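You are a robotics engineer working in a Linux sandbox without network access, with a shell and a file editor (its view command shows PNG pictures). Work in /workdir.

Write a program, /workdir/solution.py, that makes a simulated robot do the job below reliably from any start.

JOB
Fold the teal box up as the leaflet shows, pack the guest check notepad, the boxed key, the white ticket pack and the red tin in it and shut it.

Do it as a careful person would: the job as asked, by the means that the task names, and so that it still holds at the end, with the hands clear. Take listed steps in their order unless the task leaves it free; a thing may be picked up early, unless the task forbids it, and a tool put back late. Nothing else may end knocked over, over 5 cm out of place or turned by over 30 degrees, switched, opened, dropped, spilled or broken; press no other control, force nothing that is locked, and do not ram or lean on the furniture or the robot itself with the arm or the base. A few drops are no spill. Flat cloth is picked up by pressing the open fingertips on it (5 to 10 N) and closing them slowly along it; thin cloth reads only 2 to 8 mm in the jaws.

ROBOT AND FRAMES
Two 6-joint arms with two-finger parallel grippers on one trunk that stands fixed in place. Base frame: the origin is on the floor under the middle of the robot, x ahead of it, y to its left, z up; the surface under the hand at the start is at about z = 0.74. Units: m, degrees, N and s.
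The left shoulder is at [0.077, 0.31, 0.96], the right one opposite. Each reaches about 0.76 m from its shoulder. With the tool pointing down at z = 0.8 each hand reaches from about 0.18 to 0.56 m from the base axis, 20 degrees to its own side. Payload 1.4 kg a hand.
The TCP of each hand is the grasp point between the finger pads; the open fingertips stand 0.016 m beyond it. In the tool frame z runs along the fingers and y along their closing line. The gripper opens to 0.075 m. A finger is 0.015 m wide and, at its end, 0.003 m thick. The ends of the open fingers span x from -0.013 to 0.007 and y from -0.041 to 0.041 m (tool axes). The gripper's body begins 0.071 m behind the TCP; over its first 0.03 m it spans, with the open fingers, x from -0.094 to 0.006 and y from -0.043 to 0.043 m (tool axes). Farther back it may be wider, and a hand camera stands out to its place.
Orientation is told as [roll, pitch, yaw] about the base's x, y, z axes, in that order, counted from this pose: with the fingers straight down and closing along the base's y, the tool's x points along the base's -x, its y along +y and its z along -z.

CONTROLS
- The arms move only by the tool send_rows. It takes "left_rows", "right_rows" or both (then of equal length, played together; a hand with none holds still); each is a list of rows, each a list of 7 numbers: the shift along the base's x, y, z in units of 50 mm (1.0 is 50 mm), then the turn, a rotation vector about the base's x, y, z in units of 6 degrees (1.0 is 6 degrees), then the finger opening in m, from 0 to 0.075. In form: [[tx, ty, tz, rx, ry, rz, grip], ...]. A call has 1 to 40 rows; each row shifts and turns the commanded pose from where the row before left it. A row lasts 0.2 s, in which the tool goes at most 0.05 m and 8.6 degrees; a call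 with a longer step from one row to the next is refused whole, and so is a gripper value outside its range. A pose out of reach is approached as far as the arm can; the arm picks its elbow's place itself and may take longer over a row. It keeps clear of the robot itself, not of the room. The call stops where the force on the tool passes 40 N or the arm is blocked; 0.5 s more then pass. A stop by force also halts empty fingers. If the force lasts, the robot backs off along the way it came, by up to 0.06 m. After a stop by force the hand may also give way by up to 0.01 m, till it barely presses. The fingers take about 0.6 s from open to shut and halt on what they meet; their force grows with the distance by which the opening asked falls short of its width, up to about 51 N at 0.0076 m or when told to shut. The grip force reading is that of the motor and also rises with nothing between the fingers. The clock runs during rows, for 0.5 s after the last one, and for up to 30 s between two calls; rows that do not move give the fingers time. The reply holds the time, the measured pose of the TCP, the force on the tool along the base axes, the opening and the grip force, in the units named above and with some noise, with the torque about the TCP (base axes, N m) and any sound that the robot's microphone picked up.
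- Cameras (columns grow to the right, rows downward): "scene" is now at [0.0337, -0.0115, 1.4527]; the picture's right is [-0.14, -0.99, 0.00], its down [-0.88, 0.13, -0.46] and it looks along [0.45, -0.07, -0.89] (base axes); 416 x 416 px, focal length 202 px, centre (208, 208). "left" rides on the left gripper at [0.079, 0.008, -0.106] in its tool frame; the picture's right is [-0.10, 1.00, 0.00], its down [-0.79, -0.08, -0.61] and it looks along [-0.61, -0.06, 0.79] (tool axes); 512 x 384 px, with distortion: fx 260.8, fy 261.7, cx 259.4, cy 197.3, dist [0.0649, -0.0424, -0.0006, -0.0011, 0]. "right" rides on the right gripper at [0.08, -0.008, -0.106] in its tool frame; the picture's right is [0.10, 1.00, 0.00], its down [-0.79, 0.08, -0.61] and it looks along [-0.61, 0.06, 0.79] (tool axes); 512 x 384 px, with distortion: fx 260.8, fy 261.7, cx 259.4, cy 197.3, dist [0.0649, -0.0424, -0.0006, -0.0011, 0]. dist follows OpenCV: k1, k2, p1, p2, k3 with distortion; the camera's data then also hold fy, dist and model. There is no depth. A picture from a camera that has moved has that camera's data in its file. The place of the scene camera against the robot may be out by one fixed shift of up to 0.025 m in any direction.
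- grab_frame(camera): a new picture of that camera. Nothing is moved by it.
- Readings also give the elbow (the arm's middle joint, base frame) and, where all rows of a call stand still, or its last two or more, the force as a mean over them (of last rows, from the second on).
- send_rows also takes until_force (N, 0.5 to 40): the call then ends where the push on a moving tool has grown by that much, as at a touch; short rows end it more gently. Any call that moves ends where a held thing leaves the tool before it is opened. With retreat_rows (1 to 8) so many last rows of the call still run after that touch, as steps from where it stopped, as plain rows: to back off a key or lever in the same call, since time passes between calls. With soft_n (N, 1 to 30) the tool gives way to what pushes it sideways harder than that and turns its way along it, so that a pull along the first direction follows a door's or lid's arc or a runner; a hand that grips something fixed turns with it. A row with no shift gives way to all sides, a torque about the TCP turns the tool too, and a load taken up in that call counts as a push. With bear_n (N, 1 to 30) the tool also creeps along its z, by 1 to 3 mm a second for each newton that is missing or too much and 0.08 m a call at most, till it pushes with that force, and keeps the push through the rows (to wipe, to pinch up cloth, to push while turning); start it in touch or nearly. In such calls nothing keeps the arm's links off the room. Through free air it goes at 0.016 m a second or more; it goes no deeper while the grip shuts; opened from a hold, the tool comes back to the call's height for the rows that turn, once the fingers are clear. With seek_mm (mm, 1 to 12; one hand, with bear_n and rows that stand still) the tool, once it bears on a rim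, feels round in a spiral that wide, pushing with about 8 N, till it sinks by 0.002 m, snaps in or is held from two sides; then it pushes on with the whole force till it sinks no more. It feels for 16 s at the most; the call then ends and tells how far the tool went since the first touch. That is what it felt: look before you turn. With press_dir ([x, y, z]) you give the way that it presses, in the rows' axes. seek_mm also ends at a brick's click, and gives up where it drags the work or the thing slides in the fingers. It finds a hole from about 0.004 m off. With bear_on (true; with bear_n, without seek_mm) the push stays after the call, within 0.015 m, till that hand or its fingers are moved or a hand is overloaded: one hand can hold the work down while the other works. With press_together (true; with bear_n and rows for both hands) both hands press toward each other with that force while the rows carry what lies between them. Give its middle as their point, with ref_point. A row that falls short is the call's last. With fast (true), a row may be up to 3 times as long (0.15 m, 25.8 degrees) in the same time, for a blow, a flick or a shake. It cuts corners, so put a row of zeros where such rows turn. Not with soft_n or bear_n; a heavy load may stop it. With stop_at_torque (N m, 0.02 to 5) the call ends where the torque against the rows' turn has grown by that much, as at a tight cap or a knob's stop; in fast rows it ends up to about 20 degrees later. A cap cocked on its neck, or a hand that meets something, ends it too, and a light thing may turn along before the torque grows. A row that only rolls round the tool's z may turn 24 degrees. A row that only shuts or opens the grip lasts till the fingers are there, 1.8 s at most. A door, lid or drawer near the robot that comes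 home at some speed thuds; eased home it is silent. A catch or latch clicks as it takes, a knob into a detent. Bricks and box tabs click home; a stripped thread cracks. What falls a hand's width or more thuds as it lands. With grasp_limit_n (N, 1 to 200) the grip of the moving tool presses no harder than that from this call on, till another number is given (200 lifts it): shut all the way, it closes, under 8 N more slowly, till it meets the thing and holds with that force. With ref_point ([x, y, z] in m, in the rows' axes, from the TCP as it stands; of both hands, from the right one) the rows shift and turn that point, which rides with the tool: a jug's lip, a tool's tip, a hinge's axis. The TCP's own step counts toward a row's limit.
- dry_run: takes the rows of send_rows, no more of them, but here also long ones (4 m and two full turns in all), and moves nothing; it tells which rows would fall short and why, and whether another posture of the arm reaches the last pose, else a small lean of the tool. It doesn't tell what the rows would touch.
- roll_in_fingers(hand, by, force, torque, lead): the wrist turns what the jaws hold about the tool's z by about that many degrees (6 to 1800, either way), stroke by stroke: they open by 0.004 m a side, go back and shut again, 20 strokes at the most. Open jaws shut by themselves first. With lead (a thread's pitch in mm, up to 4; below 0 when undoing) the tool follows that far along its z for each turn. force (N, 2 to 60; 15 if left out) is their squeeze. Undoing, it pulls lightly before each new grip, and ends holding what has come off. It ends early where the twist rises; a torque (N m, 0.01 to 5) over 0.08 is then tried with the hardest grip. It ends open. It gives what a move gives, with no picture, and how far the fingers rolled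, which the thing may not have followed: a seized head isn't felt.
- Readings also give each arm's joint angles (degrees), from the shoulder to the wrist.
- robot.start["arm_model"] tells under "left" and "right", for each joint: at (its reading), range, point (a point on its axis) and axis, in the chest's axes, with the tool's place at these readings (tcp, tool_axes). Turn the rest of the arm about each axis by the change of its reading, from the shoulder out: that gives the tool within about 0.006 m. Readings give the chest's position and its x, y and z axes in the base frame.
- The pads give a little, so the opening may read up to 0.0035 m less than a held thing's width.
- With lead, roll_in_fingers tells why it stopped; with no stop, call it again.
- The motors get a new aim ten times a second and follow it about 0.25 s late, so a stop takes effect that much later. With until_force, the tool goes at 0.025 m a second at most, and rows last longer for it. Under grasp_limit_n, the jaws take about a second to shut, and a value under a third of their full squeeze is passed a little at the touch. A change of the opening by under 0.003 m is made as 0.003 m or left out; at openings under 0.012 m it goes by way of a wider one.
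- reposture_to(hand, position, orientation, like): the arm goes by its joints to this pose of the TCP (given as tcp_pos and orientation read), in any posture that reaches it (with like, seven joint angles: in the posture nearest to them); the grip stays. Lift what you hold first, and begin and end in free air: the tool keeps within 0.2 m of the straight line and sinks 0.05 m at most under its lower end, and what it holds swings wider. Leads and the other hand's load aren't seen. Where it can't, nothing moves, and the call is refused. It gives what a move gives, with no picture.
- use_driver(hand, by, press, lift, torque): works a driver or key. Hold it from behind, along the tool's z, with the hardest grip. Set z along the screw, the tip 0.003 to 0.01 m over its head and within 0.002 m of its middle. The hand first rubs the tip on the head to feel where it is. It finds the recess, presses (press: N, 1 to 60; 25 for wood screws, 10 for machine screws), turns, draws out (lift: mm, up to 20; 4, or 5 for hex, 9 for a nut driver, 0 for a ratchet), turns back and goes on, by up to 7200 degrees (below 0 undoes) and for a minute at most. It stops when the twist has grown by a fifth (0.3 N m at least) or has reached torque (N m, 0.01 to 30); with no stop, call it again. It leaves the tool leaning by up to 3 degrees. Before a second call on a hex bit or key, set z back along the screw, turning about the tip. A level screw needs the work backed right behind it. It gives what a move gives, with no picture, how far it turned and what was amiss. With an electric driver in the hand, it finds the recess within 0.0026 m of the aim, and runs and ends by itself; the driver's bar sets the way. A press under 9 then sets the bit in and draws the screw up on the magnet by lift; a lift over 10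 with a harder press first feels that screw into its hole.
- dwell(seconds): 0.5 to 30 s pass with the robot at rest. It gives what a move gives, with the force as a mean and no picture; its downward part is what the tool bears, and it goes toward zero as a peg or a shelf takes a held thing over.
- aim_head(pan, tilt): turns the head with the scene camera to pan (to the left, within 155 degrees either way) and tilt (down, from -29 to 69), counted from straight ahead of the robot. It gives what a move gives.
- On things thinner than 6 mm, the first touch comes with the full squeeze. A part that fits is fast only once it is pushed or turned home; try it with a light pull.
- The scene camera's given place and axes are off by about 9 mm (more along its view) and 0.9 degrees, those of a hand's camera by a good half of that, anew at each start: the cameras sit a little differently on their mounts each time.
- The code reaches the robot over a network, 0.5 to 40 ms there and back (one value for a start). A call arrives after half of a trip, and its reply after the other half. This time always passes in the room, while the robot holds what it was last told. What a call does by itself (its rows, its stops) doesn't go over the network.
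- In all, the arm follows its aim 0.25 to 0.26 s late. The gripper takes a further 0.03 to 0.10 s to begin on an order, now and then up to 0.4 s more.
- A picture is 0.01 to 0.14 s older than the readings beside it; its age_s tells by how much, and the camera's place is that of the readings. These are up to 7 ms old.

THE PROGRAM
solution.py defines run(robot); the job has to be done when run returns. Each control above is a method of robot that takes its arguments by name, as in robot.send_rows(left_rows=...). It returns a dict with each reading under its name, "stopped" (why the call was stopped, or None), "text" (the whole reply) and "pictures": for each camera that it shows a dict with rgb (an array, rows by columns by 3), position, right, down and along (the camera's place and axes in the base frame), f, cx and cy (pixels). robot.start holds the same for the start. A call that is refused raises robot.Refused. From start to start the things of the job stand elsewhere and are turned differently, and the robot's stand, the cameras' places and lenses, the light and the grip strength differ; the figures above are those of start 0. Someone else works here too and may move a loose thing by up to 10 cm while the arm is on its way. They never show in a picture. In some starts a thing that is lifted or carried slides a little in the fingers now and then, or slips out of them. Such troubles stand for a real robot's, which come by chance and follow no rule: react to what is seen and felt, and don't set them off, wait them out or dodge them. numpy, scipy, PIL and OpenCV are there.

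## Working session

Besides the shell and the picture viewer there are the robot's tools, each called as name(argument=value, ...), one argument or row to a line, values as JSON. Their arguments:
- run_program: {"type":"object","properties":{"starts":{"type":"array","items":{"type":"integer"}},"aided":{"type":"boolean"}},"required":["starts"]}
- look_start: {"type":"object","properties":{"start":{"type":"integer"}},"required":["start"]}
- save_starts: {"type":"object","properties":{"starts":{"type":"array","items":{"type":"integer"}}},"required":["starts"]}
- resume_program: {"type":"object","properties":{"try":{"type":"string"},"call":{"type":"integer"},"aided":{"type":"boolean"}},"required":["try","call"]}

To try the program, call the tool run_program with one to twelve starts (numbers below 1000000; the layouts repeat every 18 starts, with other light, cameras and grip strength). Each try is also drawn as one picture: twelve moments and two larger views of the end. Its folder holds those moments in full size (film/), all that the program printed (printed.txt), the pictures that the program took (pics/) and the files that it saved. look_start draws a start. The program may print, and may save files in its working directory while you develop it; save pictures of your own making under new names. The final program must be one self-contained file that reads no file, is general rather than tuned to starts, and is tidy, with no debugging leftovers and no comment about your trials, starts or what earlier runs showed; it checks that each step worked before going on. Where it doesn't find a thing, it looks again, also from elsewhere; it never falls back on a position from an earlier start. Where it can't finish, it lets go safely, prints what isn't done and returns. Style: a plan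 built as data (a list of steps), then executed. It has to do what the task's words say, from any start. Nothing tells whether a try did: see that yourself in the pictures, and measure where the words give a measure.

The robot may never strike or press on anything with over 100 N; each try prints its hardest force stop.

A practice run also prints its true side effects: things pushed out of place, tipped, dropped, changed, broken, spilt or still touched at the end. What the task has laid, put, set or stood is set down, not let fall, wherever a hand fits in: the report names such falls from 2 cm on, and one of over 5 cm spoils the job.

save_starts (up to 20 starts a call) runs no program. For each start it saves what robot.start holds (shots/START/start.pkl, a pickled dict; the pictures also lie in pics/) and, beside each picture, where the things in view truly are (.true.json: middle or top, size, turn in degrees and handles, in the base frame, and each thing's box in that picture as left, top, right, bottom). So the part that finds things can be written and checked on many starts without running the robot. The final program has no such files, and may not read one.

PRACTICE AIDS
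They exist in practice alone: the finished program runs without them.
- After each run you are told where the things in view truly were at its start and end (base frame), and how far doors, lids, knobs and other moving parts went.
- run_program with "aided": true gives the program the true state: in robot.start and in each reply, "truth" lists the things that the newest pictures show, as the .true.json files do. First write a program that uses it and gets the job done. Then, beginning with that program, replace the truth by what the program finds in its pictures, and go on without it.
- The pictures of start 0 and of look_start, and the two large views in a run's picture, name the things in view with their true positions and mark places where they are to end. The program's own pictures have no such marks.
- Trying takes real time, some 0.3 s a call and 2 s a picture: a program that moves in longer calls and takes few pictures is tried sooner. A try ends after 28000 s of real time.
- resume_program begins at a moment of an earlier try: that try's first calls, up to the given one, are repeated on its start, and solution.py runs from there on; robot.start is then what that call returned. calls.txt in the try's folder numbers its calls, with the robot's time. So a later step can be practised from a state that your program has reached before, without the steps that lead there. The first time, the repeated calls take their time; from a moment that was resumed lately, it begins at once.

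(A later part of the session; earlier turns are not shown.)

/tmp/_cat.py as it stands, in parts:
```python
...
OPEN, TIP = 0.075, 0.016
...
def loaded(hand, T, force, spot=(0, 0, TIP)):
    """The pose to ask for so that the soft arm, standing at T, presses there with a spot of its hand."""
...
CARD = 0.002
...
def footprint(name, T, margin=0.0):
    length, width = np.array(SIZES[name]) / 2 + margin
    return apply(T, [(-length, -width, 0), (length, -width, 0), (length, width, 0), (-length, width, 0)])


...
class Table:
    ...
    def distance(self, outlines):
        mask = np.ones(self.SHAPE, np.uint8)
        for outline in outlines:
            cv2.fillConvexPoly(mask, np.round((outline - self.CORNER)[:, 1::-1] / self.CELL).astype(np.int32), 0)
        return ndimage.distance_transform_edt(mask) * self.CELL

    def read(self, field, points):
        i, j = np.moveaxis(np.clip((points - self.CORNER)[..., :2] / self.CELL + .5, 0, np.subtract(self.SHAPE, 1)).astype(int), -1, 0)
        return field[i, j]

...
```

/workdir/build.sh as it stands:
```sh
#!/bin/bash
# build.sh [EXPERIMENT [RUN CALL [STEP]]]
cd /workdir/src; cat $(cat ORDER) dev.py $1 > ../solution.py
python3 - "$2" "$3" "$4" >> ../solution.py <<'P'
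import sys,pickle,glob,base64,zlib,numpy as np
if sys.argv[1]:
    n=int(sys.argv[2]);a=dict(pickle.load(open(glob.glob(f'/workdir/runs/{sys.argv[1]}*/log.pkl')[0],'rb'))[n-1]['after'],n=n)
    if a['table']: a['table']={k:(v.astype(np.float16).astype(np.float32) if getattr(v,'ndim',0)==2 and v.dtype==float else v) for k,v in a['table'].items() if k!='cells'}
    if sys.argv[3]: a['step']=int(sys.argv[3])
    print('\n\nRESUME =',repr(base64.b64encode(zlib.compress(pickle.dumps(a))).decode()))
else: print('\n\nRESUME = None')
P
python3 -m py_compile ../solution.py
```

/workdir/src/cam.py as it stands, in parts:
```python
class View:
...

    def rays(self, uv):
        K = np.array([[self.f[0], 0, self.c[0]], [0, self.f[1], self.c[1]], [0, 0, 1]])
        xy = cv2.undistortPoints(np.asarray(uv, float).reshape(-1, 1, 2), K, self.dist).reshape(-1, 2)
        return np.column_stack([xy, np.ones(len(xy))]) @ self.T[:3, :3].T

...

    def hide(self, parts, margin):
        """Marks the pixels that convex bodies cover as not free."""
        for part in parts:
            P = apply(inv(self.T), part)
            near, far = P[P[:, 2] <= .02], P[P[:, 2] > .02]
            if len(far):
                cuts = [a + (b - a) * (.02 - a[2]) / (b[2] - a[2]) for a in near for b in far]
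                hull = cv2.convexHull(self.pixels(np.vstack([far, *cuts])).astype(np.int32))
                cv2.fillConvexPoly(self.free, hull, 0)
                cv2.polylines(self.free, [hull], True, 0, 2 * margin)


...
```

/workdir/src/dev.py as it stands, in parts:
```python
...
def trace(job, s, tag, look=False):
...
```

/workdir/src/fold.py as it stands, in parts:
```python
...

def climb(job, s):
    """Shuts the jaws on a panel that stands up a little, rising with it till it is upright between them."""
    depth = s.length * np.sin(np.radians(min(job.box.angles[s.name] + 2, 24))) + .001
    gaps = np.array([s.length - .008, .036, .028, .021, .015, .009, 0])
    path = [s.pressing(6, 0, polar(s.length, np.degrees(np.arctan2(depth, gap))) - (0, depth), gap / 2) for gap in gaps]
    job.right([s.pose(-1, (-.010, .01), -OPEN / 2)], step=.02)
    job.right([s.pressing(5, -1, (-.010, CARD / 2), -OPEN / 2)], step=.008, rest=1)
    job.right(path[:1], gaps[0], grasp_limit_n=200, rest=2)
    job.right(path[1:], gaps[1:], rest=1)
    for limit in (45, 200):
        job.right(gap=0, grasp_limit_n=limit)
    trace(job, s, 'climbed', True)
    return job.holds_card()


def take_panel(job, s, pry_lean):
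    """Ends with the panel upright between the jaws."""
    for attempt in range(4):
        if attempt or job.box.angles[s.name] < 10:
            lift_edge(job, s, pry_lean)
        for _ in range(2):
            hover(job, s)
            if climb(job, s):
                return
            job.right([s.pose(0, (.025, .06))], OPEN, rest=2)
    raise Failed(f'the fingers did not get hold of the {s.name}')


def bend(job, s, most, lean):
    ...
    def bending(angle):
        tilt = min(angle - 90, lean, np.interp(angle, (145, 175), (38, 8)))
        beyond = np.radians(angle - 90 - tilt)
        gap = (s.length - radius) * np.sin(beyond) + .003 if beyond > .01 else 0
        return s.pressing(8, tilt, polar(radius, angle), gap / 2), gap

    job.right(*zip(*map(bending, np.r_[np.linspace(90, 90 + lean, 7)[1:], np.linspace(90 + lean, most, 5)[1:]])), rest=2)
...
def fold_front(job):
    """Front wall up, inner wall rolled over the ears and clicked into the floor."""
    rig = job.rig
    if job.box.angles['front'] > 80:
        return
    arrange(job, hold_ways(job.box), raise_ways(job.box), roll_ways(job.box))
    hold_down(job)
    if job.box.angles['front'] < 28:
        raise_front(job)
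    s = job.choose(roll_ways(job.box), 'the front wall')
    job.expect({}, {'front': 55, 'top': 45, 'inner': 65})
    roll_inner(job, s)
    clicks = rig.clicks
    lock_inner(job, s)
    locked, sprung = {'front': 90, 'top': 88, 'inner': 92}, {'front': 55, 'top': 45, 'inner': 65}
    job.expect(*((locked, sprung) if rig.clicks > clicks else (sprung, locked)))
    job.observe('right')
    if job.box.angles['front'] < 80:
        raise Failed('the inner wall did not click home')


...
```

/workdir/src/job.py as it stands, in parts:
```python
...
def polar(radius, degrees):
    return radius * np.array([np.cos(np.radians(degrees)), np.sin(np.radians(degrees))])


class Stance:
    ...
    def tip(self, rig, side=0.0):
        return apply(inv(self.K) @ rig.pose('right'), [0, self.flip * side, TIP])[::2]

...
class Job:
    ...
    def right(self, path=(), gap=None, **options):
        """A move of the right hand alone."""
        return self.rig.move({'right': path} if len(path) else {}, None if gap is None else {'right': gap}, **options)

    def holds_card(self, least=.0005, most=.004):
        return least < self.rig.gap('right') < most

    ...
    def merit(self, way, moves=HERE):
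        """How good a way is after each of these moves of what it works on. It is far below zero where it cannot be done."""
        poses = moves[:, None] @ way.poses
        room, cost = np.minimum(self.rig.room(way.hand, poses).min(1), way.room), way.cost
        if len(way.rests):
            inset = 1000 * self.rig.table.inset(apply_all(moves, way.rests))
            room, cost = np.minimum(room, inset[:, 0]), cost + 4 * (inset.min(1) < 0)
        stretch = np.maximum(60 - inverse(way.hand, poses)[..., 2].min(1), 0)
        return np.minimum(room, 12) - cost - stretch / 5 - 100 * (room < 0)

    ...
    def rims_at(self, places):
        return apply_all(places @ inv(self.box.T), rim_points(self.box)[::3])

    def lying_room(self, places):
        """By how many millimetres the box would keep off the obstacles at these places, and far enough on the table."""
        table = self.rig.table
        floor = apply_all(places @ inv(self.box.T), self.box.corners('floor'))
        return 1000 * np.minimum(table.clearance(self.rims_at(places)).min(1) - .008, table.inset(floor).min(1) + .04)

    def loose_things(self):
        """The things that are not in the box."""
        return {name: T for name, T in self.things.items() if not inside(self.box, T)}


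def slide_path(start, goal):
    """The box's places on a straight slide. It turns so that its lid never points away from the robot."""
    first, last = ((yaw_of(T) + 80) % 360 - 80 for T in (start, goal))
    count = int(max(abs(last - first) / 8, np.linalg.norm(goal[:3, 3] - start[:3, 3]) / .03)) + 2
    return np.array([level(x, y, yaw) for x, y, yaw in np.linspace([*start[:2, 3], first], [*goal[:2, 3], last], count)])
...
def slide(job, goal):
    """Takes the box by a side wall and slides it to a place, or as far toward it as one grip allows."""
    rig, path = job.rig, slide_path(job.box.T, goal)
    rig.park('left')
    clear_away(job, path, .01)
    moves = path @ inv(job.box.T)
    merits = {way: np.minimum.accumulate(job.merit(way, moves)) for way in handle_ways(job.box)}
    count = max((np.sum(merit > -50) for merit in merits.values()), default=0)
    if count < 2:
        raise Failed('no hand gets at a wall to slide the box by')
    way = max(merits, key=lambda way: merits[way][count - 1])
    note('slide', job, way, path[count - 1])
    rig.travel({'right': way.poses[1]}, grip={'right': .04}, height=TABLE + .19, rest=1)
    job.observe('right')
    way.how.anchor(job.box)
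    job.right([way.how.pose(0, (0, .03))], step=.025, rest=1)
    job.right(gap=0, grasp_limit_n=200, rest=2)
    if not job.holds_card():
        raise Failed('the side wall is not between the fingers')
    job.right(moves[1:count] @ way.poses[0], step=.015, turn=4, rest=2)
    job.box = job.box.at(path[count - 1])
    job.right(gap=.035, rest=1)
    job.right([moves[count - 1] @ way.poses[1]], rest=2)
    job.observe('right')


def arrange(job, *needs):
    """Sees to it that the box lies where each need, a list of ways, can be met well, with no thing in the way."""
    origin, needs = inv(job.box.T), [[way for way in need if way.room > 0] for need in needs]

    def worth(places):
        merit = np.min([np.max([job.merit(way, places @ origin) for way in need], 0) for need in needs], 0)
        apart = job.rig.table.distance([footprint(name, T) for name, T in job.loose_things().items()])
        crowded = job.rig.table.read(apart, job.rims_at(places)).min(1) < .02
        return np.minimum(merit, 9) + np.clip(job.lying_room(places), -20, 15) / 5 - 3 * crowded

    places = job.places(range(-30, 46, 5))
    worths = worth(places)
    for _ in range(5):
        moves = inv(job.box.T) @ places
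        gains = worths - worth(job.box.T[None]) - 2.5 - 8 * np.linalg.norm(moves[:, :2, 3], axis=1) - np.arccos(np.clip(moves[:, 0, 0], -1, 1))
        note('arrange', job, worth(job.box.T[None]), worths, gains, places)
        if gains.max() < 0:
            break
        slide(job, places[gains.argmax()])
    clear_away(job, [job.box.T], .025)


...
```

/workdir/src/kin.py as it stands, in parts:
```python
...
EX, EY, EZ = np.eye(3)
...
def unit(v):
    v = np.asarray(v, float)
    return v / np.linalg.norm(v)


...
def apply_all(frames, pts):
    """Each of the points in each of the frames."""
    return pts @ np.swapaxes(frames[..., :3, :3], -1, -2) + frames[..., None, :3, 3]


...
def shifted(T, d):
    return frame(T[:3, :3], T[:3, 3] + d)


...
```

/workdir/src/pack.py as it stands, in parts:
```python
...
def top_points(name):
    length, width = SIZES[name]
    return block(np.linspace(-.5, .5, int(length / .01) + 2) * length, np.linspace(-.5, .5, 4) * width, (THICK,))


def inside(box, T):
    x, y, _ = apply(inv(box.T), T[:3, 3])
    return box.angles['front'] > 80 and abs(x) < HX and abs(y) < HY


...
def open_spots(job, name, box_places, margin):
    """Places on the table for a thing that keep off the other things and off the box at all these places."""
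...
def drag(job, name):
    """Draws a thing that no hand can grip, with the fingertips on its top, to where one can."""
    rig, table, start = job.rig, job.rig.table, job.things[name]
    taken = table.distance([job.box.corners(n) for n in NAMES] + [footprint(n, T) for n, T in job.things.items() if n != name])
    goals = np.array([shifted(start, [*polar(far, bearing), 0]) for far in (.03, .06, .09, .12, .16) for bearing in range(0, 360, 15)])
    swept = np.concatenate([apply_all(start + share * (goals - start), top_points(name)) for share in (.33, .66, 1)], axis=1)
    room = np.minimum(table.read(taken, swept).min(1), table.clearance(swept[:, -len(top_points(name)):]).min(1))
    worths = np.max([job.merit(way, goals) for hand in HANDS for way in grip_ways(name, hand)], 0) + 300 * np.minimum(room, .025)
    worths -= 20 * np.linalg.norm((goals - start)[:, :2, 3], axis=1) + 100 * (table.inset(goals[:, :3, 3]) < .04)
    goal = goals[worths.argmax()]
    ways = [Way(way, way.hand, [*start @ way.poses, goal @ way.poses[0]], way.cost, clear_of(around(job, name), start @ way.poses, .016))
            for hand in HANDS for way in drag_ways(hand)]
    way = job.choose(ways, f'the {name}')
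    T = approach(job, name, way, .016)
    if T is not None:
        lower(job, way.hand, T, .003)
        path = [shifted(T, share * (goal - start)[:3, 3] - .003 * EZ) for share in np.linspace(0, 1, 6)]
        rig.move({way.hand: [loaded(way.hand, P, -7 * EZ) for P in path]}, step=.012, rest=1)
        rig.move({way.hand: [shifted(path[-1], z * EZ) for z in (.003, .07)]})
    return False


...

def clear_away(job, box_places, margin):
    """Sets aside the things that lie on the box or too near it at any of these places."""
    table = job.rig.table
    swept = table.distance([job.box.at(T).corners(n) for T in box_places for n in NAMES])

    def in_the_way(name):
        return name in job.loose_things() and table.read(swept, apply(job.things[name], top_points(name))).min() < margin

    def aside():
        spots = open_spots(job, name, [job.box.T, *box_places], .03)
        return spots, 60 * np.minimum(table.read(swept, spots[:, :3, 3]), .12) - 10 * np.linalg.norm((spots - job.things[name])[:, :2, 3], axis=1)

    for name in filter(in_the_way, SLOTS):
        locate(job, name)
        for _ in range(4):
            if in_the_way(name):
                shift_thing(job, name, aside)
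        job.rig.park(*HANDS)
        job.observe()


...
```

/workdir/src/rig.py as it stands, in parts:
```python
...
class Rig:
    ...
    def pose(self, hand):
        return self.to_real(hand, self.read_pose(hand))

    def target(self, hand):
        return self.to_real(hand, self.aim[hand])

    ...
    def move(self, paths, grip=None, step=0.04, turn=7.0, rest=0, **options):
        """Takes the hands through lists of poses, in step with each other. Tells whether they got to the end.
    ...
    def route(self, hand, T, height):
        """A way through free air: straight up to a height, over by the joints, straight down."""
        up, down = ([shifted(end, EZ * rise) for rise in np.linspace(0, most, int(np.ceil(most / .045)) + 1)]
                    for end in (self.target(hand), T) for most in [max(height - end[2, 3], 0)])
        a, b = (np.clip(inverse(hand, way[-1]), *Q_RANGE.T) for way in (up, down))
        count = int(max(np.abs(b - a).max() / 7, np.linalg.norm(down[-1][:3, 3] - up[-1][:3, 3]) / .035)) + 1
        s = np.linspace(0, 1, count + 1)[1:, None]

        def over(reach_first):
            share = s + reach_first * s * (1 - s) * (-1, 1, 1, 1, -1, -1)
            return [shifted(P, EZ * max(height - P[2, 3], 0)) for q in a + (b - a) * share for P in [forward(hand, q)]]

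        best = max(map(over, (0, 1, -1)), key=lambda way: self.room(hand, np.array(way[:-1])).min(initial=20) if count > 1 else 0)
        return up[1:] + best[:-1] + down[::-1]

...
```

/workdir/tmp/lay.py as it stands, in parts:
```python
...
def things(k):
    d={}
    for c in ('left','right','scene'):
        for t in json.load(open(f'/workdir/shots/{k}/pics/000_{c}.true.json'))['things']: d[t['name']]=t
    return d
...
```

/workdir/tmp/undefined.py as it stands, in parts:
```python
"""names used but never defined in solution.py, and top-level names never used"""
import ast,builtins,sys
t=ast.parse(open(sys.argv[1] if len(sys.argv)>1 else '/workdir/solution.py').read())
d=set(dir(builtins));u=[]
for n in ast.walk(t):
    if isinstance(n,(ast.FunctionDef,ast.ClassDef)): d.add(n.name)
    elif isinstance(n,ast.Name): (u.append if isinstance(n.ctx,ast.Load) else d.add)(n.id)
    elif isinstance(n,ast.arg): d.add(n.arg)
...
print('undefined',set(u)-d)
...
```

```bash
cd /workdir; cut -c1-220 runs/057*/dev.txt | grep -v "^#[0-9]* *\(side\|inner\|front\|wing\)[-+]* \(press\|pinch\)"
```

```text
#0 STEP 0 find the box and the things t=0
#36   spot guest check notepad scene (0.531,0.174,18) 1.32 true (0.528,0.173,-161) z 0.740
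#36   spot boxed key scene (0.411,0.141,78) 1.44 true (0.413,0.140,-101) z 0.740
#36   spot white ticket pack scene (0.642,0.144,114) 1.49 true (0.638,0.146,110) z 0.740
#36   spot red tin scene (0.408,0.252,0) 1.23 true (0.411,0.254,173) z 0.740
#36 STEP 1 fold up the sides t=74
#36  choose the side+ right side+ along 0.000 slant 0 flip 1 cost 0.0 room 30 merit 7.6
#39   see right (0.449,-0.296,-3) shares [0.77] err [5 0 0] 
#44    side+ leant [-15  -1  45  17] lean 16.8 gap 62.3 9.6 F [ 0 -1 22] 0.56 
#45    side+ leant [-10   0  19  15] lean 27.2 gap 33.2 0.1 F [-2  0 20] 0.20 
#49   see right (0.450,-0.297,-2) shares [0.75] err [4 0 1] 
#56    side+ climbed [-5 45 -4 45] lean -0.7 gap 0.9 50.8 F [-1  0  7] 0.09 side+:88 (0.442,-0.297,-2)
#59    side+ held [-45  19 -39  23] lean 33.3 gap 7.1 5.2 F [ 0 -1  6] -0.21 side+:145 front ear+:-9 back ear+:-9 (0.440,-0.296,-3)
#63   see right (0.428,-0.292,-5) shares [0.81, 0.72, 0.72] err [3 1 0] side+:89>82/84
#63  arrange fold_panel (0.428,-0.292,-5) worth 3.4 best 12.0 (0.425,-0.280,45) gain 5.1
#63  slide right side+ along 0.000 slant 0 flip 1 cost 0.0 room 99 (0.428,-0.292,-5) -> (0.425,-0.280,45)
#66   see right (0.429,-0.293,-5) shares [0.79] err [3 0 0] 
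#73   see right (0.428,-0.279,44) shares [0.72] err [3 0 0] 
#73  arrange fold_panel (0.428,-0.279,44) worth 12.0 best 12.0 (0.425,-0.280,45) gain -2.5
#73  choose the side- right side- along 0.000 slant 0 flip -1 cost 0.0 room 30 merit 10.3
#76   see right (0.427,-0.280,44) shares [0.73] err [2 0 0] 
#81    side- leant [-10   1  53  20] lean 17.1 gap 65.7 10.0 F [ 1  1 20] 0.66 
#82    side- leant [-7  2 32 22] lean 28.1 gap 44.3 0.0 F [ 0  0 18] 0.19 
#86   see right (0.427,-0.280,44) shares [0.74] err [3 0 0] 
#93    side- climbed [-7 42 -6 42] lean -1.5 gap 0.9 50.5 F [0 0 7] 0.10 side-:88 side+:85 (0.433,-0.276,45)
#96    side- held [-42  14 -34  20] lean 33.9 gap 9.9 1.9 F [1 0 6] -0.11 side-:148 front ear-:-15 back ear-:-16 side+:85 (0.433,-0.276,44)
#100   see right (0.440,-0.264,46) shares [0.68, 0.66, 0.67] err [0 0 0] side-:89>89/88
#100 STEP 2 loosen the inner wall t=175
#100  arrange loosen_inner_wall (0.440,-0.264,46) worth 10.8 best 12.0 (0.440,-0.260,40) gain -1.4
#100  choose the inner wall right inner along -0.034 slant 0 flip -1 cost 1.0 room 23 merit 7.8
#103   see right (0.442,-0.263,46) shares [0.66] err [2 0 0] 
#108    inner leant [-13   1  51  20] lean 17.0 gap 66.7 7.5 F [ 1  1 23] 0.74 
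#109    inner leant [-8  1 33 37] lean 41.1 gap 54.9 6.6 F [-1 -2 20] 0.32 
#110 STEP 3 turn in the ears t=194
#110  arrange fold_ears (0.442,-0.263,46) worth -131.5 best 12.0 (0.425,-0.280,10) gain 140.2
#110  slide right side- along 0.000 slant 0 flip -1 cost 0.0 room 99 (0.442,-0.263,46) -> (0.425,-0.280,10)
#113   see right (0.437,-0.259,45) shares [0.67] err [ 1 -1 -1] 
#120   see right (0.432,-0.282,11) shares [0.7] err [4 0 1] 
#120  arrange fold_ears (0.432,-0.282,11) worth 8.5 best 12.0 (0.425,-0.280,10) gain 1.0
#120  slide right side- along 0.000 slant 0 flip 1 cost 0.0 room 99 (0.432,-0.282,11) -> (0.425,-0.280,10)
#123   see right (0.428,-0.282,10) shares [0.83] err [0 0 0] 
#130   see right (0.427,-0.281,10) shares [0.83] err [-1  0  0] 
#130  arrange fold_ears (0.427,-0.281,10) worth 11.5 best 12.0 (0.425,-0.280,10) gain -2.0
#132   spot boxed key scene (0.411,0.139,78) 1.43 true (0.413,0.140,-101) z 0.740
#132  choose the boxed key left 10 cost 2.0 room 30 merit 10.0
#134   spot boxed key left (0.415,0.139,78) 1.16 true (0.413,0.140,-101) z 0.740
#140   spot boxed key scene (0.396,0.136,78) 1.45 true (0.399,0.135,-101) z 0.740
#140  choose the boxed key left 10 cost 2.0 room 30 merit 10.0
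#142   spot boxed key left (0.400,0.136,81) 1.15 true (0.399,0.135,-101) z 0.740
#148   spot boxed key scene (0.384,0.133,78) 1.44 true (0.385,0.133,-101) z 0.740
#148  choose the boxed key left 10 cost 2.0 room 30 merit 10.0
#150   spot boxed key left (0.388,0.133,78) 1.14 true (0.385,0.133,-101) z 0.740
#156   spot boxed key scene (0.369,0.130,78) 1.47 true (0.371,0.132,-102) z 0.740
#156  choose the boxed key left 10 cost 2.0 room 30 merit 10.0
#158   spot boxed key left (0.373,0.130,78) 1.17 true (0.371,0.132,-102) z 0.740
#164   spot boxed key scene (0.387,0.139,78) 1.46 true (0.388,0.138,-101) z 0.740
#165   see (0.429,-0.280,10) shares [0.86] err [1 0 0] 
#165  choose the lid left  cost 0.0 room 99 merit 12.0
#168  choose the front ear+ right 1 cost 0.0 room 99 merit 7.5
#171   see right (0.429,-0.280,10) shares [0.72] err [2 1 0] 
#180   see right (0.431,-0.280,10) shares [0.73, 0.69, 0.69] err [3 1 0] front ear+:83>83/82
#180  choose the back ear+ right 1 cost 0.0 room 99 merit 11.0
#183   see right (0.430,-0.280,9) shares [0.67] err [ 3  1 -1] 
#192   see right (0.430,-0.278,10) shares [0.77, 0.71, 0.68] err [3 2 0] back ear+:83>82/82
#192  choose the back ear- right -1 cost 0.0 room 99 merit 12.0
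#195   see right (0.426,-0.280,10) shares [0.77] err [-1  1  0] 
#204   see right (0.428,-0.278,10) shares [0.77, 0.74, 0.77] err [0 3 0] back ear-:83>80/83
#204  choose the front ear- right -1 cost 0.0 room 99 merit 12.0
#207   see right (0.428,-0.282,10) shares [0.72] err [ 0 -1  0] 
#216   see right (0.428,-0.281,9) shares [0.75, 0.72, 0.75] err [ 1  0 -1] front ear-:83>85/82
#216 STEP 4 fold up the front wall and roll the inner wall over the ears t=410
#216  arrange fold_front (0.428,-0.281,9) worth -116.1 best 8.3 (0.410,-0.280,0) gain 121.6
#217  slide right side- along 0.000 slant 0 flip 1 cost 0.0 room 99 (0.428,-0.281,9) -> (0.410,-0.280,0)
#220   see right (0.410,-0.256,11) shares [0.82] err [0 0 0] 
#227   see right (0.412,-0.280,-1) shares [0.89] err [-1  0 -1] 
#227  arrange fold_front (0.412,-0.280,-1) worth 8.3 best 8.3 (0.410,-0.280,0) gain -2.5
#227  choose the lid left  cost 0.0 room 99 merit 12.0
#230  choose the inner wall right inner along 0.000 slant 15 flip -1 cost 5.0 room 10 merit 5.3
#233   see right (0.414,-0.281,-1) shares [0.74] err [0 0 0] 
#240    inner climbed [-1 43  0 43] lean -0.8 gap 0.9 51.0 F [ 1 -2  8] 0.07 top:6 inner:83 (0.414,-0.281,-0)
#243    front raised [-31  84 -31  84] lean 54.8 gap 0.9 50.9 F [ 2 -1  3] -0.11 front:82 inner:58 side-:84 front ear-:88 side+:83 front ear+:88 (0.417,-0.280,-0)
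#248   see right (0.417,-0.280,-1) shares [0.65, 0.61, 0.6] err [ 3  1 -1] front:42>44/44 top:8>10/1
#248  choose the front wall right front along -0.010 slant 0 flip -1 cost 0.0 room 99 merit 5.1
#252    front up [-18  78  19  53] lean -34.6 gap 45.0 0.1 F [2 0 0] -0.01 front:84 top:4 inner:55 side-:82 front ear-:89 side+:82 front ear+:88 (0.415,-0.281,-0)
#261    front rolled [-11  41   0  41] lean -0.6 gap 10.9 34.3 F [ 0 -2 18] 0.08 front:90 top:36 inner:122 front ear-:90 front ear+:90 (0.415,-0.281,-0)
#264    front heel 0 [-17  33   3  32] lean -3.2 gap 20.5 0.4 F [-1  1  0] 0.03 front:90 top:28 inner:125 front ear-:90 front ear+:90 (0.407,-0.283,-2)
#266    front heel 12 [-17  24   4  23] lean -3.3 gap 20.5 1.4 F [-1 -1 14] -0.12 front:90 top:30 inner:127 front ear-:90 front ear+:90 (0.407,-0.283,-2)
#268    front heel 25 [-21  22   0  21] lean -3.8 gap 20.5 1.3 F [ 2 -3 26] -0.30 front:90 top:37 inner:121 front ear-:90 front ear+:90 (0.407,-0.283,-2)
#270    front heel 0 [-16  26   4  26] lean -0.2 gap 20.1 0.1 F [-1 -1  2] -0.03 front:90 top:34 inner:126 front ear-:90 front ear+:90 (0.408,-0.283,-2)
#274    front heel 8 [-5 24  1 24] lean 0.7 gap 5.9 11.1 F [ 0  0 10] -0.05 front:90 top:54 inner:125 front ear-:90 front ear+:90 (0.408,-0.283,-2)
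#276    front heel 15 [-5 23  1 23] lean 0.8 gap 5.9 11.1 F [ 1  1 16] -0.01 front:90 top:55 inner:124 front ear-:90 front ear+:90 (0.408,-0.283,-2)
#278    front heel 28 [-5 21  1 21] lean 0.7 gap 5.9 10.7 F [ 1  3 28] -0.08 front:90 top:57 inner:123 front ear-:90 front ear+:90 (0.408,-0.283,-2)
#280    front heel 30 [-7 19 -1 19] lean 0.4 gap 5.9 11.3 F [ 5  2 30] -0.04 front:90 top:61 inner:119 front ear-:90 front ear+:90 (0.408,-0.283,-2)
#284    front heel 12 [-14  25   6  24] lean -2.3 gap 20.5 0.8 F [-2 -4 14] -0.13 front:90 top:69 inner:94 front ear-:90 front ear+:90 (0.408,-0.283,-2)
#286    front heel 28 [-19  21   1  20] lean -3.6 gap 20.1 0.2 F [ 4 -5 28] -0.21 front:90 top:87 inner:75 front ear-:90 front ear+:90 (0.408,-0.283,-2)
#288    front heel 0 [-16  26   5  26] lean -0.4 gap 20.5 0.1 F [ 0 -1  1] 0.01 front:89 top:72 inner:91 front ear-:90 front ear+:90 (0.408,-0.283,-2)
#292    front heel 8 [-5 25  1 25] lean 0.4 gap 6.2 12.0 F [ 0  3 11] 0.01 front:90 top:73 inner:108 front ear-:90 front ear+:90 (0.408,-0.283,-2)
#294    front heel 15 [-5 24  1 24] lean 0.4 gap 6.2 9.9 F [ 1  2 16] -0.00 front:90 top:74 inner:107 front ear-:90 front ear+:90 (0.408,-0.283,-2)
#295   heard click, click
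#296    front heel 28 [-6 21  1 21] lean 0.4 gap 6.2 10.9 F [ 1  2 28] -0.07 front:90 top:88 inner:92 front ear-:90 front ear+:90 (0.408,-0.283,-2)
#298    front heel 30 [-7 19 -1 19] lean 0.1 gap 6.2 10.6 F [ 6 -1 30] -0.05 front:90 top:88 inner:92 front ear-:90 front ear+:90 (0.408,-0.283,-2)
#303   see right (0.408,-0.281,-2) shares [0.75, 0.67] err [0 2 0] front:90>89/90 top:88>88/89 inner:92>92/91 front ear-:83>87/90 front ear+:83>85/90
#303 STEP 5 fold up the first wing t=527
#303  arrange fold_panel (0.408,-0.281,-2) worth 1.1 best 10.3 (0.530,-0.340,45) gain 4.7
#304  slide right side- along 0.000 slant 0 flip -1 cost 0.0 room 99 (0.408,-0.281,-2) -> (0.530,-0.340,45)
#307   see right (0.397,-0.265,-1) shares [0.73] err [2 1 0] front ear+:83>82/90
#314   see right (0.533,-0.340,45) shares [0.77] err [ 3 -3  0] front ear+:83>84/90
#314  arrange fold_panel (0.533,-0.340,45) worth 9.7 best 10.3 (0.530,-0.340,45) gain -1.9
#314  choose the wing- right wing- along 0.215 slant 0 flip -1 cost 0.0 room 30 merit 7.3
#317   see right (0.530,-0.338,45) shares [0.87] err [2 0 0] front ear+:83>84/90
#322    wing- leant [-9  1 46 17] lean 16.9 gap 57.3 10.0 F [ 2  1 20] 0.66 
#323    wing- leant [-5  2 27 19] lean 28.1 gap 36.0 0.1 F [ 2  1 15] 0.18 
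#327   see right (0.530,-0.340,44) shares [0.89] err [ 1  0 -1] front ear+:83>83/90
#334    wing- climbed [-6 37 -5 37] lean -1.7 gap 0.9 51.6 F [-1  0  6] 0.08 wing-:88 front ear-:90 front ear+:90 (0.536,-0.340,44)
#337    wing- held [-43   8 -34  14] lean 32.0 gap 10.2 13.3 F [0 1 6] -0.19 wing-:157 front ear-:90 front ear+:90 (0.537,-0.343,43)
#341   see right (0.538,-0.340,41) shares [0.82, 0.78, 0.77] err [ 1 -1 -1] wing-:89>91/91 front ear+:83>83/90
#341 STEP 6 fold up the second wing t=593
#341  arrange fold_panel (0.538,-0.340,41) worth 9.6 best 12.0 (0.530,-0.340,35) gain -0.2
#341  choose the wing+ right wing+ along 0.215 slant 0 flip -1 cost 0.0 room 30 merit 12.0
#344   see right (0.537,-0.338,41) shares [0.84] err [ 1  1 -1] front ear+:83>83/90
#350    wing+ leant [-17  -1  40  16] lean 16.5 gap 58.6 9.2 F [ 1  0 20] 0.53 
#351    wing+ leant [-13   0  22  18] lean 27.4 gap 39.1 0.0 F [-1  0 18] 0.16 
#355   see right (0.537,-0.338,41) shares [0.75] err [ 1  1 -1] front ear+:83>83/90
#362    wing+ climbed [-2 38 -1 38] lean -0.9 gap 0.9 50.9 F [0 0 7] 0.08 front ear-:90 wing+:88 front ear+:90 (0.537,-0.340,42)
#365    wing+ held [-53   3 -47   6] lean 29.5 gap 6.5 0.0 F [1 0 4] -0.03 front ear-:90 wing+:115 front ear+:90 (0.537,-0.340,42)
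#369   see right (0.523,-0.361,46) shares [0.69, 0.87, 0.76] err [1 0 0] wing+:89>55/56 front ear+:83>83/90
#369 FAILED the wing+ did not stay up
#373   see (0.524,-0.362,46) shares [0.78] err [ 1 -1  0] front ear+:83>83/90
#373  arrange fold_panel (0.524,-0.362,46) worth 10.0 best 12.0 (0.515,-0.340,45) gain -0.7
#373  choose the wing+ right wing+ along 0.215 slant 0 flip 1 cost 0.0 room 30 merit 12.0
#376   see right (0.525,-0.360,46) shares [0.84] err [ 3 -1  0] front ear+:83>83/90
#383    wing+ climbed [-10  11  -9  11] lean -2.5 gap 1.2 51.5 F [1 0 0] 0.01 front ear-:90 wing+:85 front ear+:90 (0.515,-0.367,46)
#386    wing+ held [-16   2   0  13] lean 35.6 gap 19.2 0.0 F [1 1 8] -0.06 front ear-:90 wing+:101 front ear+:90 (0.506,-0.376,46)
#390   see right (0.505,-0.377,46) shares [0.75, 0.82, 0.74] err [3 0 0] wing+:89>63/64 front ear+:83>83/90
#390 FAILED the wing+ did not stay up
#394   see (0.504,-0.379,46) shares [0.91] err [0 0 0] front ear+:83>83/90
#394  arrange fold_panel (0.504,-0.379,46) worth 7.4 best 12.0 (0.485,-0.360,45) gain 1.9
#394  slide right side- along 0.000 slant 0 flip -1 cost 0.0 room 99 (0.504,-0.379,46) -> (0.485,-0.360,45)
#397   see right (0.506,-0.378,47) shares [0.76] err [ 2 -1  1] front ear+:83>83/90
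#404   see right (0.487,-0.362,45) shares [0.74] err [ 3 -1  0] front ear+:83>84/90
#404  arrange fold_panel (0.487,-0.362,45) worth 12.0 best 12.0 (0.485,-0.360,45) gain -2.5
#404  choose the wing+ right wing+ along 0.215 slant 0 flip 1 cost 0.0 room 30 merit 12.0
#407   see right (0.486,-0.360,44) shares [0.87] err [ 3  0 -1] front ear+:83>83/90
#414    wing+ climbed [-9 12 -8 12] lean -2.2 gap 1.2 50.8 F [ 1 -1  0] 0.02 front ear-:90 wing+:85 front ear+:90 (0.475,-0.367,44)
#417    wing+ held [-16   2   0  13] lean 35.4 gap 19.2 0.1 F [1 2 8] -0.10 front ear-:90 wing+:101 front ear+:90 (0.467,-0.375,44)
#421   see right (0.467,-0.378,45) shares [0.74, 0.78, 0.72] err [2 0 0] wing+:89>63/64 front ear+:83>83/90
#421 FAILED the wing+ did not stay up
#425   see (0.466,-0.380,45) shares [0.91] err [ 1 -1  0] front ear+:83>83/90
#425  arrange fold_panel (0.466,-0.380,45) worth 11.4 best 12.0 (0.470,-0.360,45) gain -2.1
#425  choose the wing+ right wing+ along 0.215 slant 0 flip 1 cost 0.0 room 30 merit 12.0
#428   see right (0.467,-0.378,45) shares [0.88] err [2 0 0] front ear+:83>83/90
#435    wing+ climbed [-9 15 -8 15] lean -2.2 gap 1.2 50.8 F [-1 -1  0] 0.01 front ear-:90 wing+:84 front ear+:90 (0.457,-0.384,45)
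#438    wing+ held [-21   2  -6  12] lean 34.6 gap 18.0 0.1 F [1 0 6] -0.07 front ear-:90 wing+:102 front ear+:90 (0.445,-0.396,45)
#442   see right (0.445,-0.397,45) shares [0.71, 0.78, 0.7] err [3 1 0] wing+:89>62/63 front ear+:83>83/90
#442 FAILED the wing+ did not stay up
#442 STOPPED the wing+ did not stay up
#442 END t=760 None
```

```bash
cd /workdir && cat tmp/show.py; python3 tmp/show.py 057 0.8 334 337 355 362 365 369
```

```text
import sys; sys.path.insert(0,'tmp')
from lib import *
import cv2,numpy as np
L=log(sys.argv[1]); sc=float(sys.argv[2]); ims=[]
for a in sys.argv[3:]:
    r=L[int(a)-1]; im=np.ascontiguousarray(list(r['pictures'].values())[0]['rgb'])
    im=cv2.resize(im,None,fx=sc,fy=sc,interpolation=cv2.INTER_AREA if sc<1 else cv2.INTER_CUBIC); cv2.putText(im,a,(3,14),0,.5,(255,0,255),2); ims.append(im)
sheet(ims,min(len(ims),max(1,int(1560//(512*sc)))))
```

View /workdir/tmp/a.png

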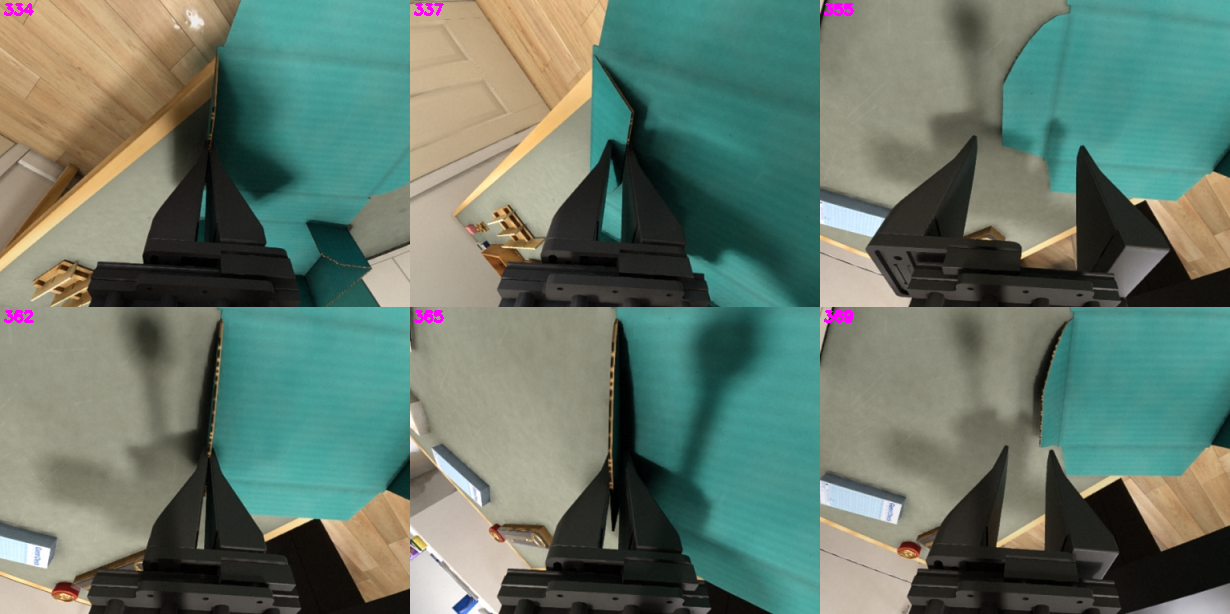

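```bash
cd /workdir && cat > tmp/ed.py <<'E'
def sub(f,a,b,n=1):
    p='/workdir/src/'+f; s=open(p).read(); assert s.count(a)>=1,(f,a); assert n==0 or s.count(a)==n,(f,a,s.count(a)); open(p,'w').write(s.replace(a,b))
def between(f,a,b,new):
    """replace from the start of a up to the start of b"""
    p='/workdir/src/'+f; s=open(p).read(); i=s.index(a); j=s.index(b,i+1) if b else len(s); open(p,'w').write(s[:i]+new+s[j:])
E
python3 - <<'E'
import sys; sys.path.insert(0,'tmp')
from ed import *
sub('rig.py','''        """A way through free air: straight up to a height, over by the joints, straight down."""
        up, down = ([shifted(end, EZ * rise) for rise in np.linspace(0, most, int(np.ceil(most / .045)) + 1)]
                    for end in (self.target(hand), T) for most in [max(height - end[2, 3], 0)])
''','''        """A way through free air: ease off whatever the hand presses on, straight up to a height, over by the joints, straight down."""
        pressing = np.linalg.norm((self.target(hand) - self.pose(hand))[:3, 3]) > .015
        start = self.pose(hand) if pressing else self.target(hand)
        up, down = ([shifted(end, EZ * rise) for rise in np.linspace(0, most, int(np.ceil(most / .045)) + 1)]
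                    for end in (start, T) for most in [max(height - end[2, 3], 0)])
''')
sub('rig.py','return up[1:] + best[:-1]','return [start] * 3 * int(pressing) + up[1:] + best[:-1]')
sub('job.py','''            inset = 1000 * self.rig.table.inset(apply_all(moves, way.rests))
            room, cost = np.minimum(room, inset[:, 0]), cost + 4 * (inset.min(1) < 0)
''','''            rests = apply_all(moves, way.rests)
            inset = 1000 * self.rig.table.inset(rests)
            room, cost = np.minimum(room, inset[:, 0]), cost + 4 * (inset.min(1) < 0) + 8 * (self.off_things(rests).min(1) < .02)
''')
sub('job.py','''        return {name: T for name, T in self.things.items() if not inside(self.box, T)}
''','''        return {name: T for name, T in self.things.items() if not inside(self.box, T)}

    def off_things(self, points):
        """How far points keep from the loose things."""
        table = self.rig.table
        return table.read(table.distance([footprint(name, T) for name, T in self.loose_things().items()]), points)
''')
sub('job.py','''        apart = job.rig.table.distance([footprint(name, T) for name, T in job.loose_things().items()])
        crowded = job.rig.table.read(apart, job.rims_at(places)).min(1) < .02
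        return np.minimum(merit, 9) + np.clip(job.lying_room(places), -20, 15) / 5 - 3 * crowded
''','''        crowded = job.off_things(job.rims_at(places)).min(1) < .015
        return np.minimum(merit, 9) + np.clip(job.lying_room(places), -20, 15) / 5 - 5 * crowded
''')
sub('job.py','clear_away(job, path, .01)','clear_away(job, path)')
sub('job.py','clear_away(job, [job.box.T], .025)','clear_away(job, [job.box.T])')
sub('pack.py','def clear_away(job, box_places, margin):','def clear_away(job, box_places):')
sub('pack.py','top_points(name))).min() < margin\n\n    def aside','top_points(name))).min() < .004\n\n    def aside')
sub('pack.py','spots = open_spots(job, name, [job.box.T, *box_places], .03)','spots = open_spots(job, name, [job.box.T, *box_places], .018)')
sub('pack.py',"rig.move({way.hand: [loaded(way.hand, P, -7 * EZ) for P in path]}, step=.012, rest=1)","rig.move({way.hand: [loaded(way.hand, P, 4 * unit((goal - start)[:3, 3]) - 7 * EZ) for P in path]}, step=.012, rest=2)")
sub('pack.py',"rig.move({way.hand: [shifted(path[-1], z * EZ) for z in (.003, .07)]})","rig.move({way.hand: [shifted(rig.pose(way.hand), z * EZ) for z in (0, .07)]})")
between('fold.py','def climb(job, s):','def take_panel','''def climb(job, s):
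    """Shuts the jaws on a panel that stands up a little, rising with it till it is upright between them."""
    start = job.box.angles[s.name]
    depth = s.length * np.sin(np.radians(min(start + 2, 22))) + .001
    stages = [(gap, np.degrees(np.arctan2(depth, gap))) for gap in (s.length - .008, .036, .028, .021, .015, .009, 0)]
    path, gaps = zip(*[(s.pressing(6 * (start < 30), 0, polar(s.length, angle) - (0, depth), gap / 2), gap)
                       for gap, angle in stages if angle > min(start, 85) - 8])
    if start < 30:
        job.right([s.pose(-1, (-.010, .01), -OPEN / 2)], step=.02)
        job.right([s.pressing(5, -1, (-.010, CARD / 2), -OPEN / 2)], step=.008, rest=1)
    else:
        out, up = polar(s.length, start)
        job.right([s.pose(0, (out / 2, z)) for z in (.07, up - depth)], out + .028, step=.02, rest=1)
    job.right(path[:1], gaps[0], grasp_limit_n=200, rest=2)
    job.right(path[1:] or path, gaps[1:] or gaps, rest=1)
    for limit in (45, 200):
        job.right(gap=0, grasp_limit_n=limit)
    trace(job, s, 'climbed', True)
    return job.holds_card() and s.tip(job.rig)[1] > s.length / 2


''')
sub('fold.py','''        gap = (s.length - radius) * np.sin(beyond) + .003 if beyond > .01 else 0
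        return s.pressing(8, tilt, polar(radius, angle), gap / 2), gap
''','''        gap = (s.length - .016) * np.sin(beyond) + .004 if beyond > .01 else 0
        return s.pressing(5 if gap else 7, tilt, polar(radius, angle), gap / 2), gap
''')
sub('fold.py','''        if attempt or job.box.angles[s.name] < 10:''','''        if job.box.angles[s.name] < (30 if attempt else 10):''')
sub('fold.py',"locked, sprung = {'front': 90, 'top': 88, 'inner': 92},","locked, sprung = {'front': 90, 'top': 88, 'inner': 92, 'front ear-': 90, 'front ear+': 90},")
E
sed -i 's/^    def on_plane.*$/XXX/' src/cam.py && python3 - <<'E'
s=open('/workdir/src/cam.py').read()
i=s.index('    def rays(self'); j=s.index('    def hide(')
print(s[i:j]); open('/workdir/src/cam.py','w').write(s[:i]+s[j:])
E
grep -n "rays(" src/*.py; ./build.sh "" 057 341 && python3 tmp/undefined.py
```

```text
    def rays(self, uv):
        K = np.array([[self.f[0], 0, self.c[0]], [0, self.f[1], self.c[1]], [0, 0, 1]])
        xy = cv2.undistortPoints(np.asarray(uv, float).reshape(-1, 1, 2), K, self.dist).reshape(-1, 2)
        return np.column_stack([xy, np.ones(len(xy))]) @ self.T[:3, :3].T

XXX
        d = self.rays(uv)
        return self.T[:3, 3] + d * ((z - self.T[2, 3]) / d[:, 2:])


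undefined set()
unused ['run', 'run'] twice {'run'}
```

resume_program(
  try="057_start0",
  call=341,
  aided=true,
)

```text
start 0: the program ran to its end; ended at 1172 s after 329 calls; force stops 0; side effects: none; picture: runs/058_start0/film.png
truly, at the start (base frame, m): teal box middle [0.442, -0.293, 0.741], turned -3.0 degrees; guest check notepad middle [0.525, 0.176, 0.748], turned 109.0 degrees; teal box inside top [0.442, -0.292, 0.742], turned -3.0 degrees; boxed key middle [0.41, 0.143, 0.748], turned -101.0 degrees; white ticket pack middle [0.635, 0.149, 0.748], turned 20.0 degrees; red tin middle [0.408, 0.257, 0.748], turned 173.0 degrees; teal box left back ear middle [0.318, -0.186, 0.741], turned to 0.0 degrees (shut 90.0, open 0.0); teal box left lid wing middle [0.332, -0.084, 0.741], turned to 0.0 degrees (shut 90.0, open 0.0); teal box left side middle [0.313, -0.288, 0.741], turned to 0.0 degrees (shut 90.0, open 0.0); teal box back wall middle [0.446, -0.191, 0.741], turned to -0.0 degrees (shut 90.0, open 0.0); teal box lid middle [0.451, -0.093, 0.741], turned to 0.0 degrees (shut 90.0, open 0.0); teal box left front ear middle [0.309, -0.389, 0.741], turned to -0.0 degrees (shut 90.0, open 0.0); teal box lid flap middle [0.455, 0.001, 0.741], turned to -0.0 degrees (shut 90.0, open 0.0); teal box front wall middle [0.437, -0.396, 0.741], turned to -0.0 degrees (shut 90.0, open 0.0); teal box right back ear middle [0.575, -0.198, 0.741], turned to 0.0 degrees (shut 90.0, open 0.0); teal box right lid wing middle [0.57, -0.095, 0.741], turned to 0.0 degrees (shut 90.0, open 0.0)
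truly, at the end (base frame, m): teal box middle [0.368, -0.349, 0.741], turned 6.0 degrees; guest check notepad middle [0.361, -0.304, 0.75], turned 97.0 degrees; teal box inside top [0.367, -0.348, 0.742], turned 6.0 degrees; boxed key middle [0.372, -0.361, 0.75], turned -172.0 degrees; white ticket pack middle [0.369, -0.363, 0.766], turned 97.0 degrees; red tin middle [0.361, -0.301, 0.766], turned 92.0 degrees; teal box left front ear middle [0.303, -0.432, 0.77], turned to 85.0 degrees (shut 90.0, open 0.0); teal box inner wall middle [0.378, -0.436, 0.794], turned to 73.6 degrees (shut 90.0, open 0.0); teal box left side middle [0.266, -0.361, 0.769], turned to 87.4 degrees (shut 90.0, open 0.0); teal box front wall middle [0.378, -0.443, 0.761], turned to 45.2 degrees (shut 90.0, open 0.0); teal box left back ear middle [0.285, -0.277, 0.769], turned to 72.5 degrees (shut 90.0, open 0.0); teal box right front ear middle [0.449, -0.415, 0.77], turned to 84.8 degrees (shut 90.0, open 0.0); short divider middle [0.366, -0.625, 0.755], turned -90.0 degrees; short divider middle [0.4, -0.625, 0.755], turned -90.0 degrees; teal box back wall middle [0.356, -0.248, 0.746], turned to 9.4 degrees (shut 90.0, open 0.0); teal box right side middle [0.469, -0.338, 0.769], turned to 87.2 degrees (shut 90.0, open 0.0)
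truly, parts that move: teal box left back ear turns from 90 (shut) to 0 (open) degrees: 0 at the start, -15.8 to 139.9 on the way, 72.5 at the end; teal box left lid wing turns from 90 (shut) to 0 (open) degrees: 0 at the start, 0 to 157.1 on the way, 90.5 at the end; teal box left side turns from 90 (shut) to 0 (open) degrees: 0 at the start, 0 to 148.1 on the way, 87.4 at the end; teal box back wall turns from 90 (shut) to 0 (open) degrees: -0 at the start, -1.1 to 72.2 on the way, 9.4 at the end; teal box lid turns from 90 (shut) to 0 (open) degrees: 0 at the start, -2.8 to 1.7 on the way, -1.7 at the end; teal box left front ear turns from 90 (shut) to 0 (open) degrees: -0 at the start, -15.4 to 138.8 on the way, 85 at the end; teal box lid flap turns from 90 (shut) to 0 (open) degrees: -0 at the start, -0 to 104.9 on the way, 61.1 at the end; teal box front wall turns from 90 (shut) to 0 (open) degrees: -0 at the start, -0.2 to 90.6 on the way, 45.2 at the end
failed 368 the wing+ did not stay up
failed 398 the wing+ did not stay up
failed 418 the wing+ did not stay up
failed 664 the box does not look as it should
failed 668 the box does not look as it should
failed 669 the box does not look as it should
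failed 670 the box does not look as it should
STOPPED in step 15 the box does not look as it should
```

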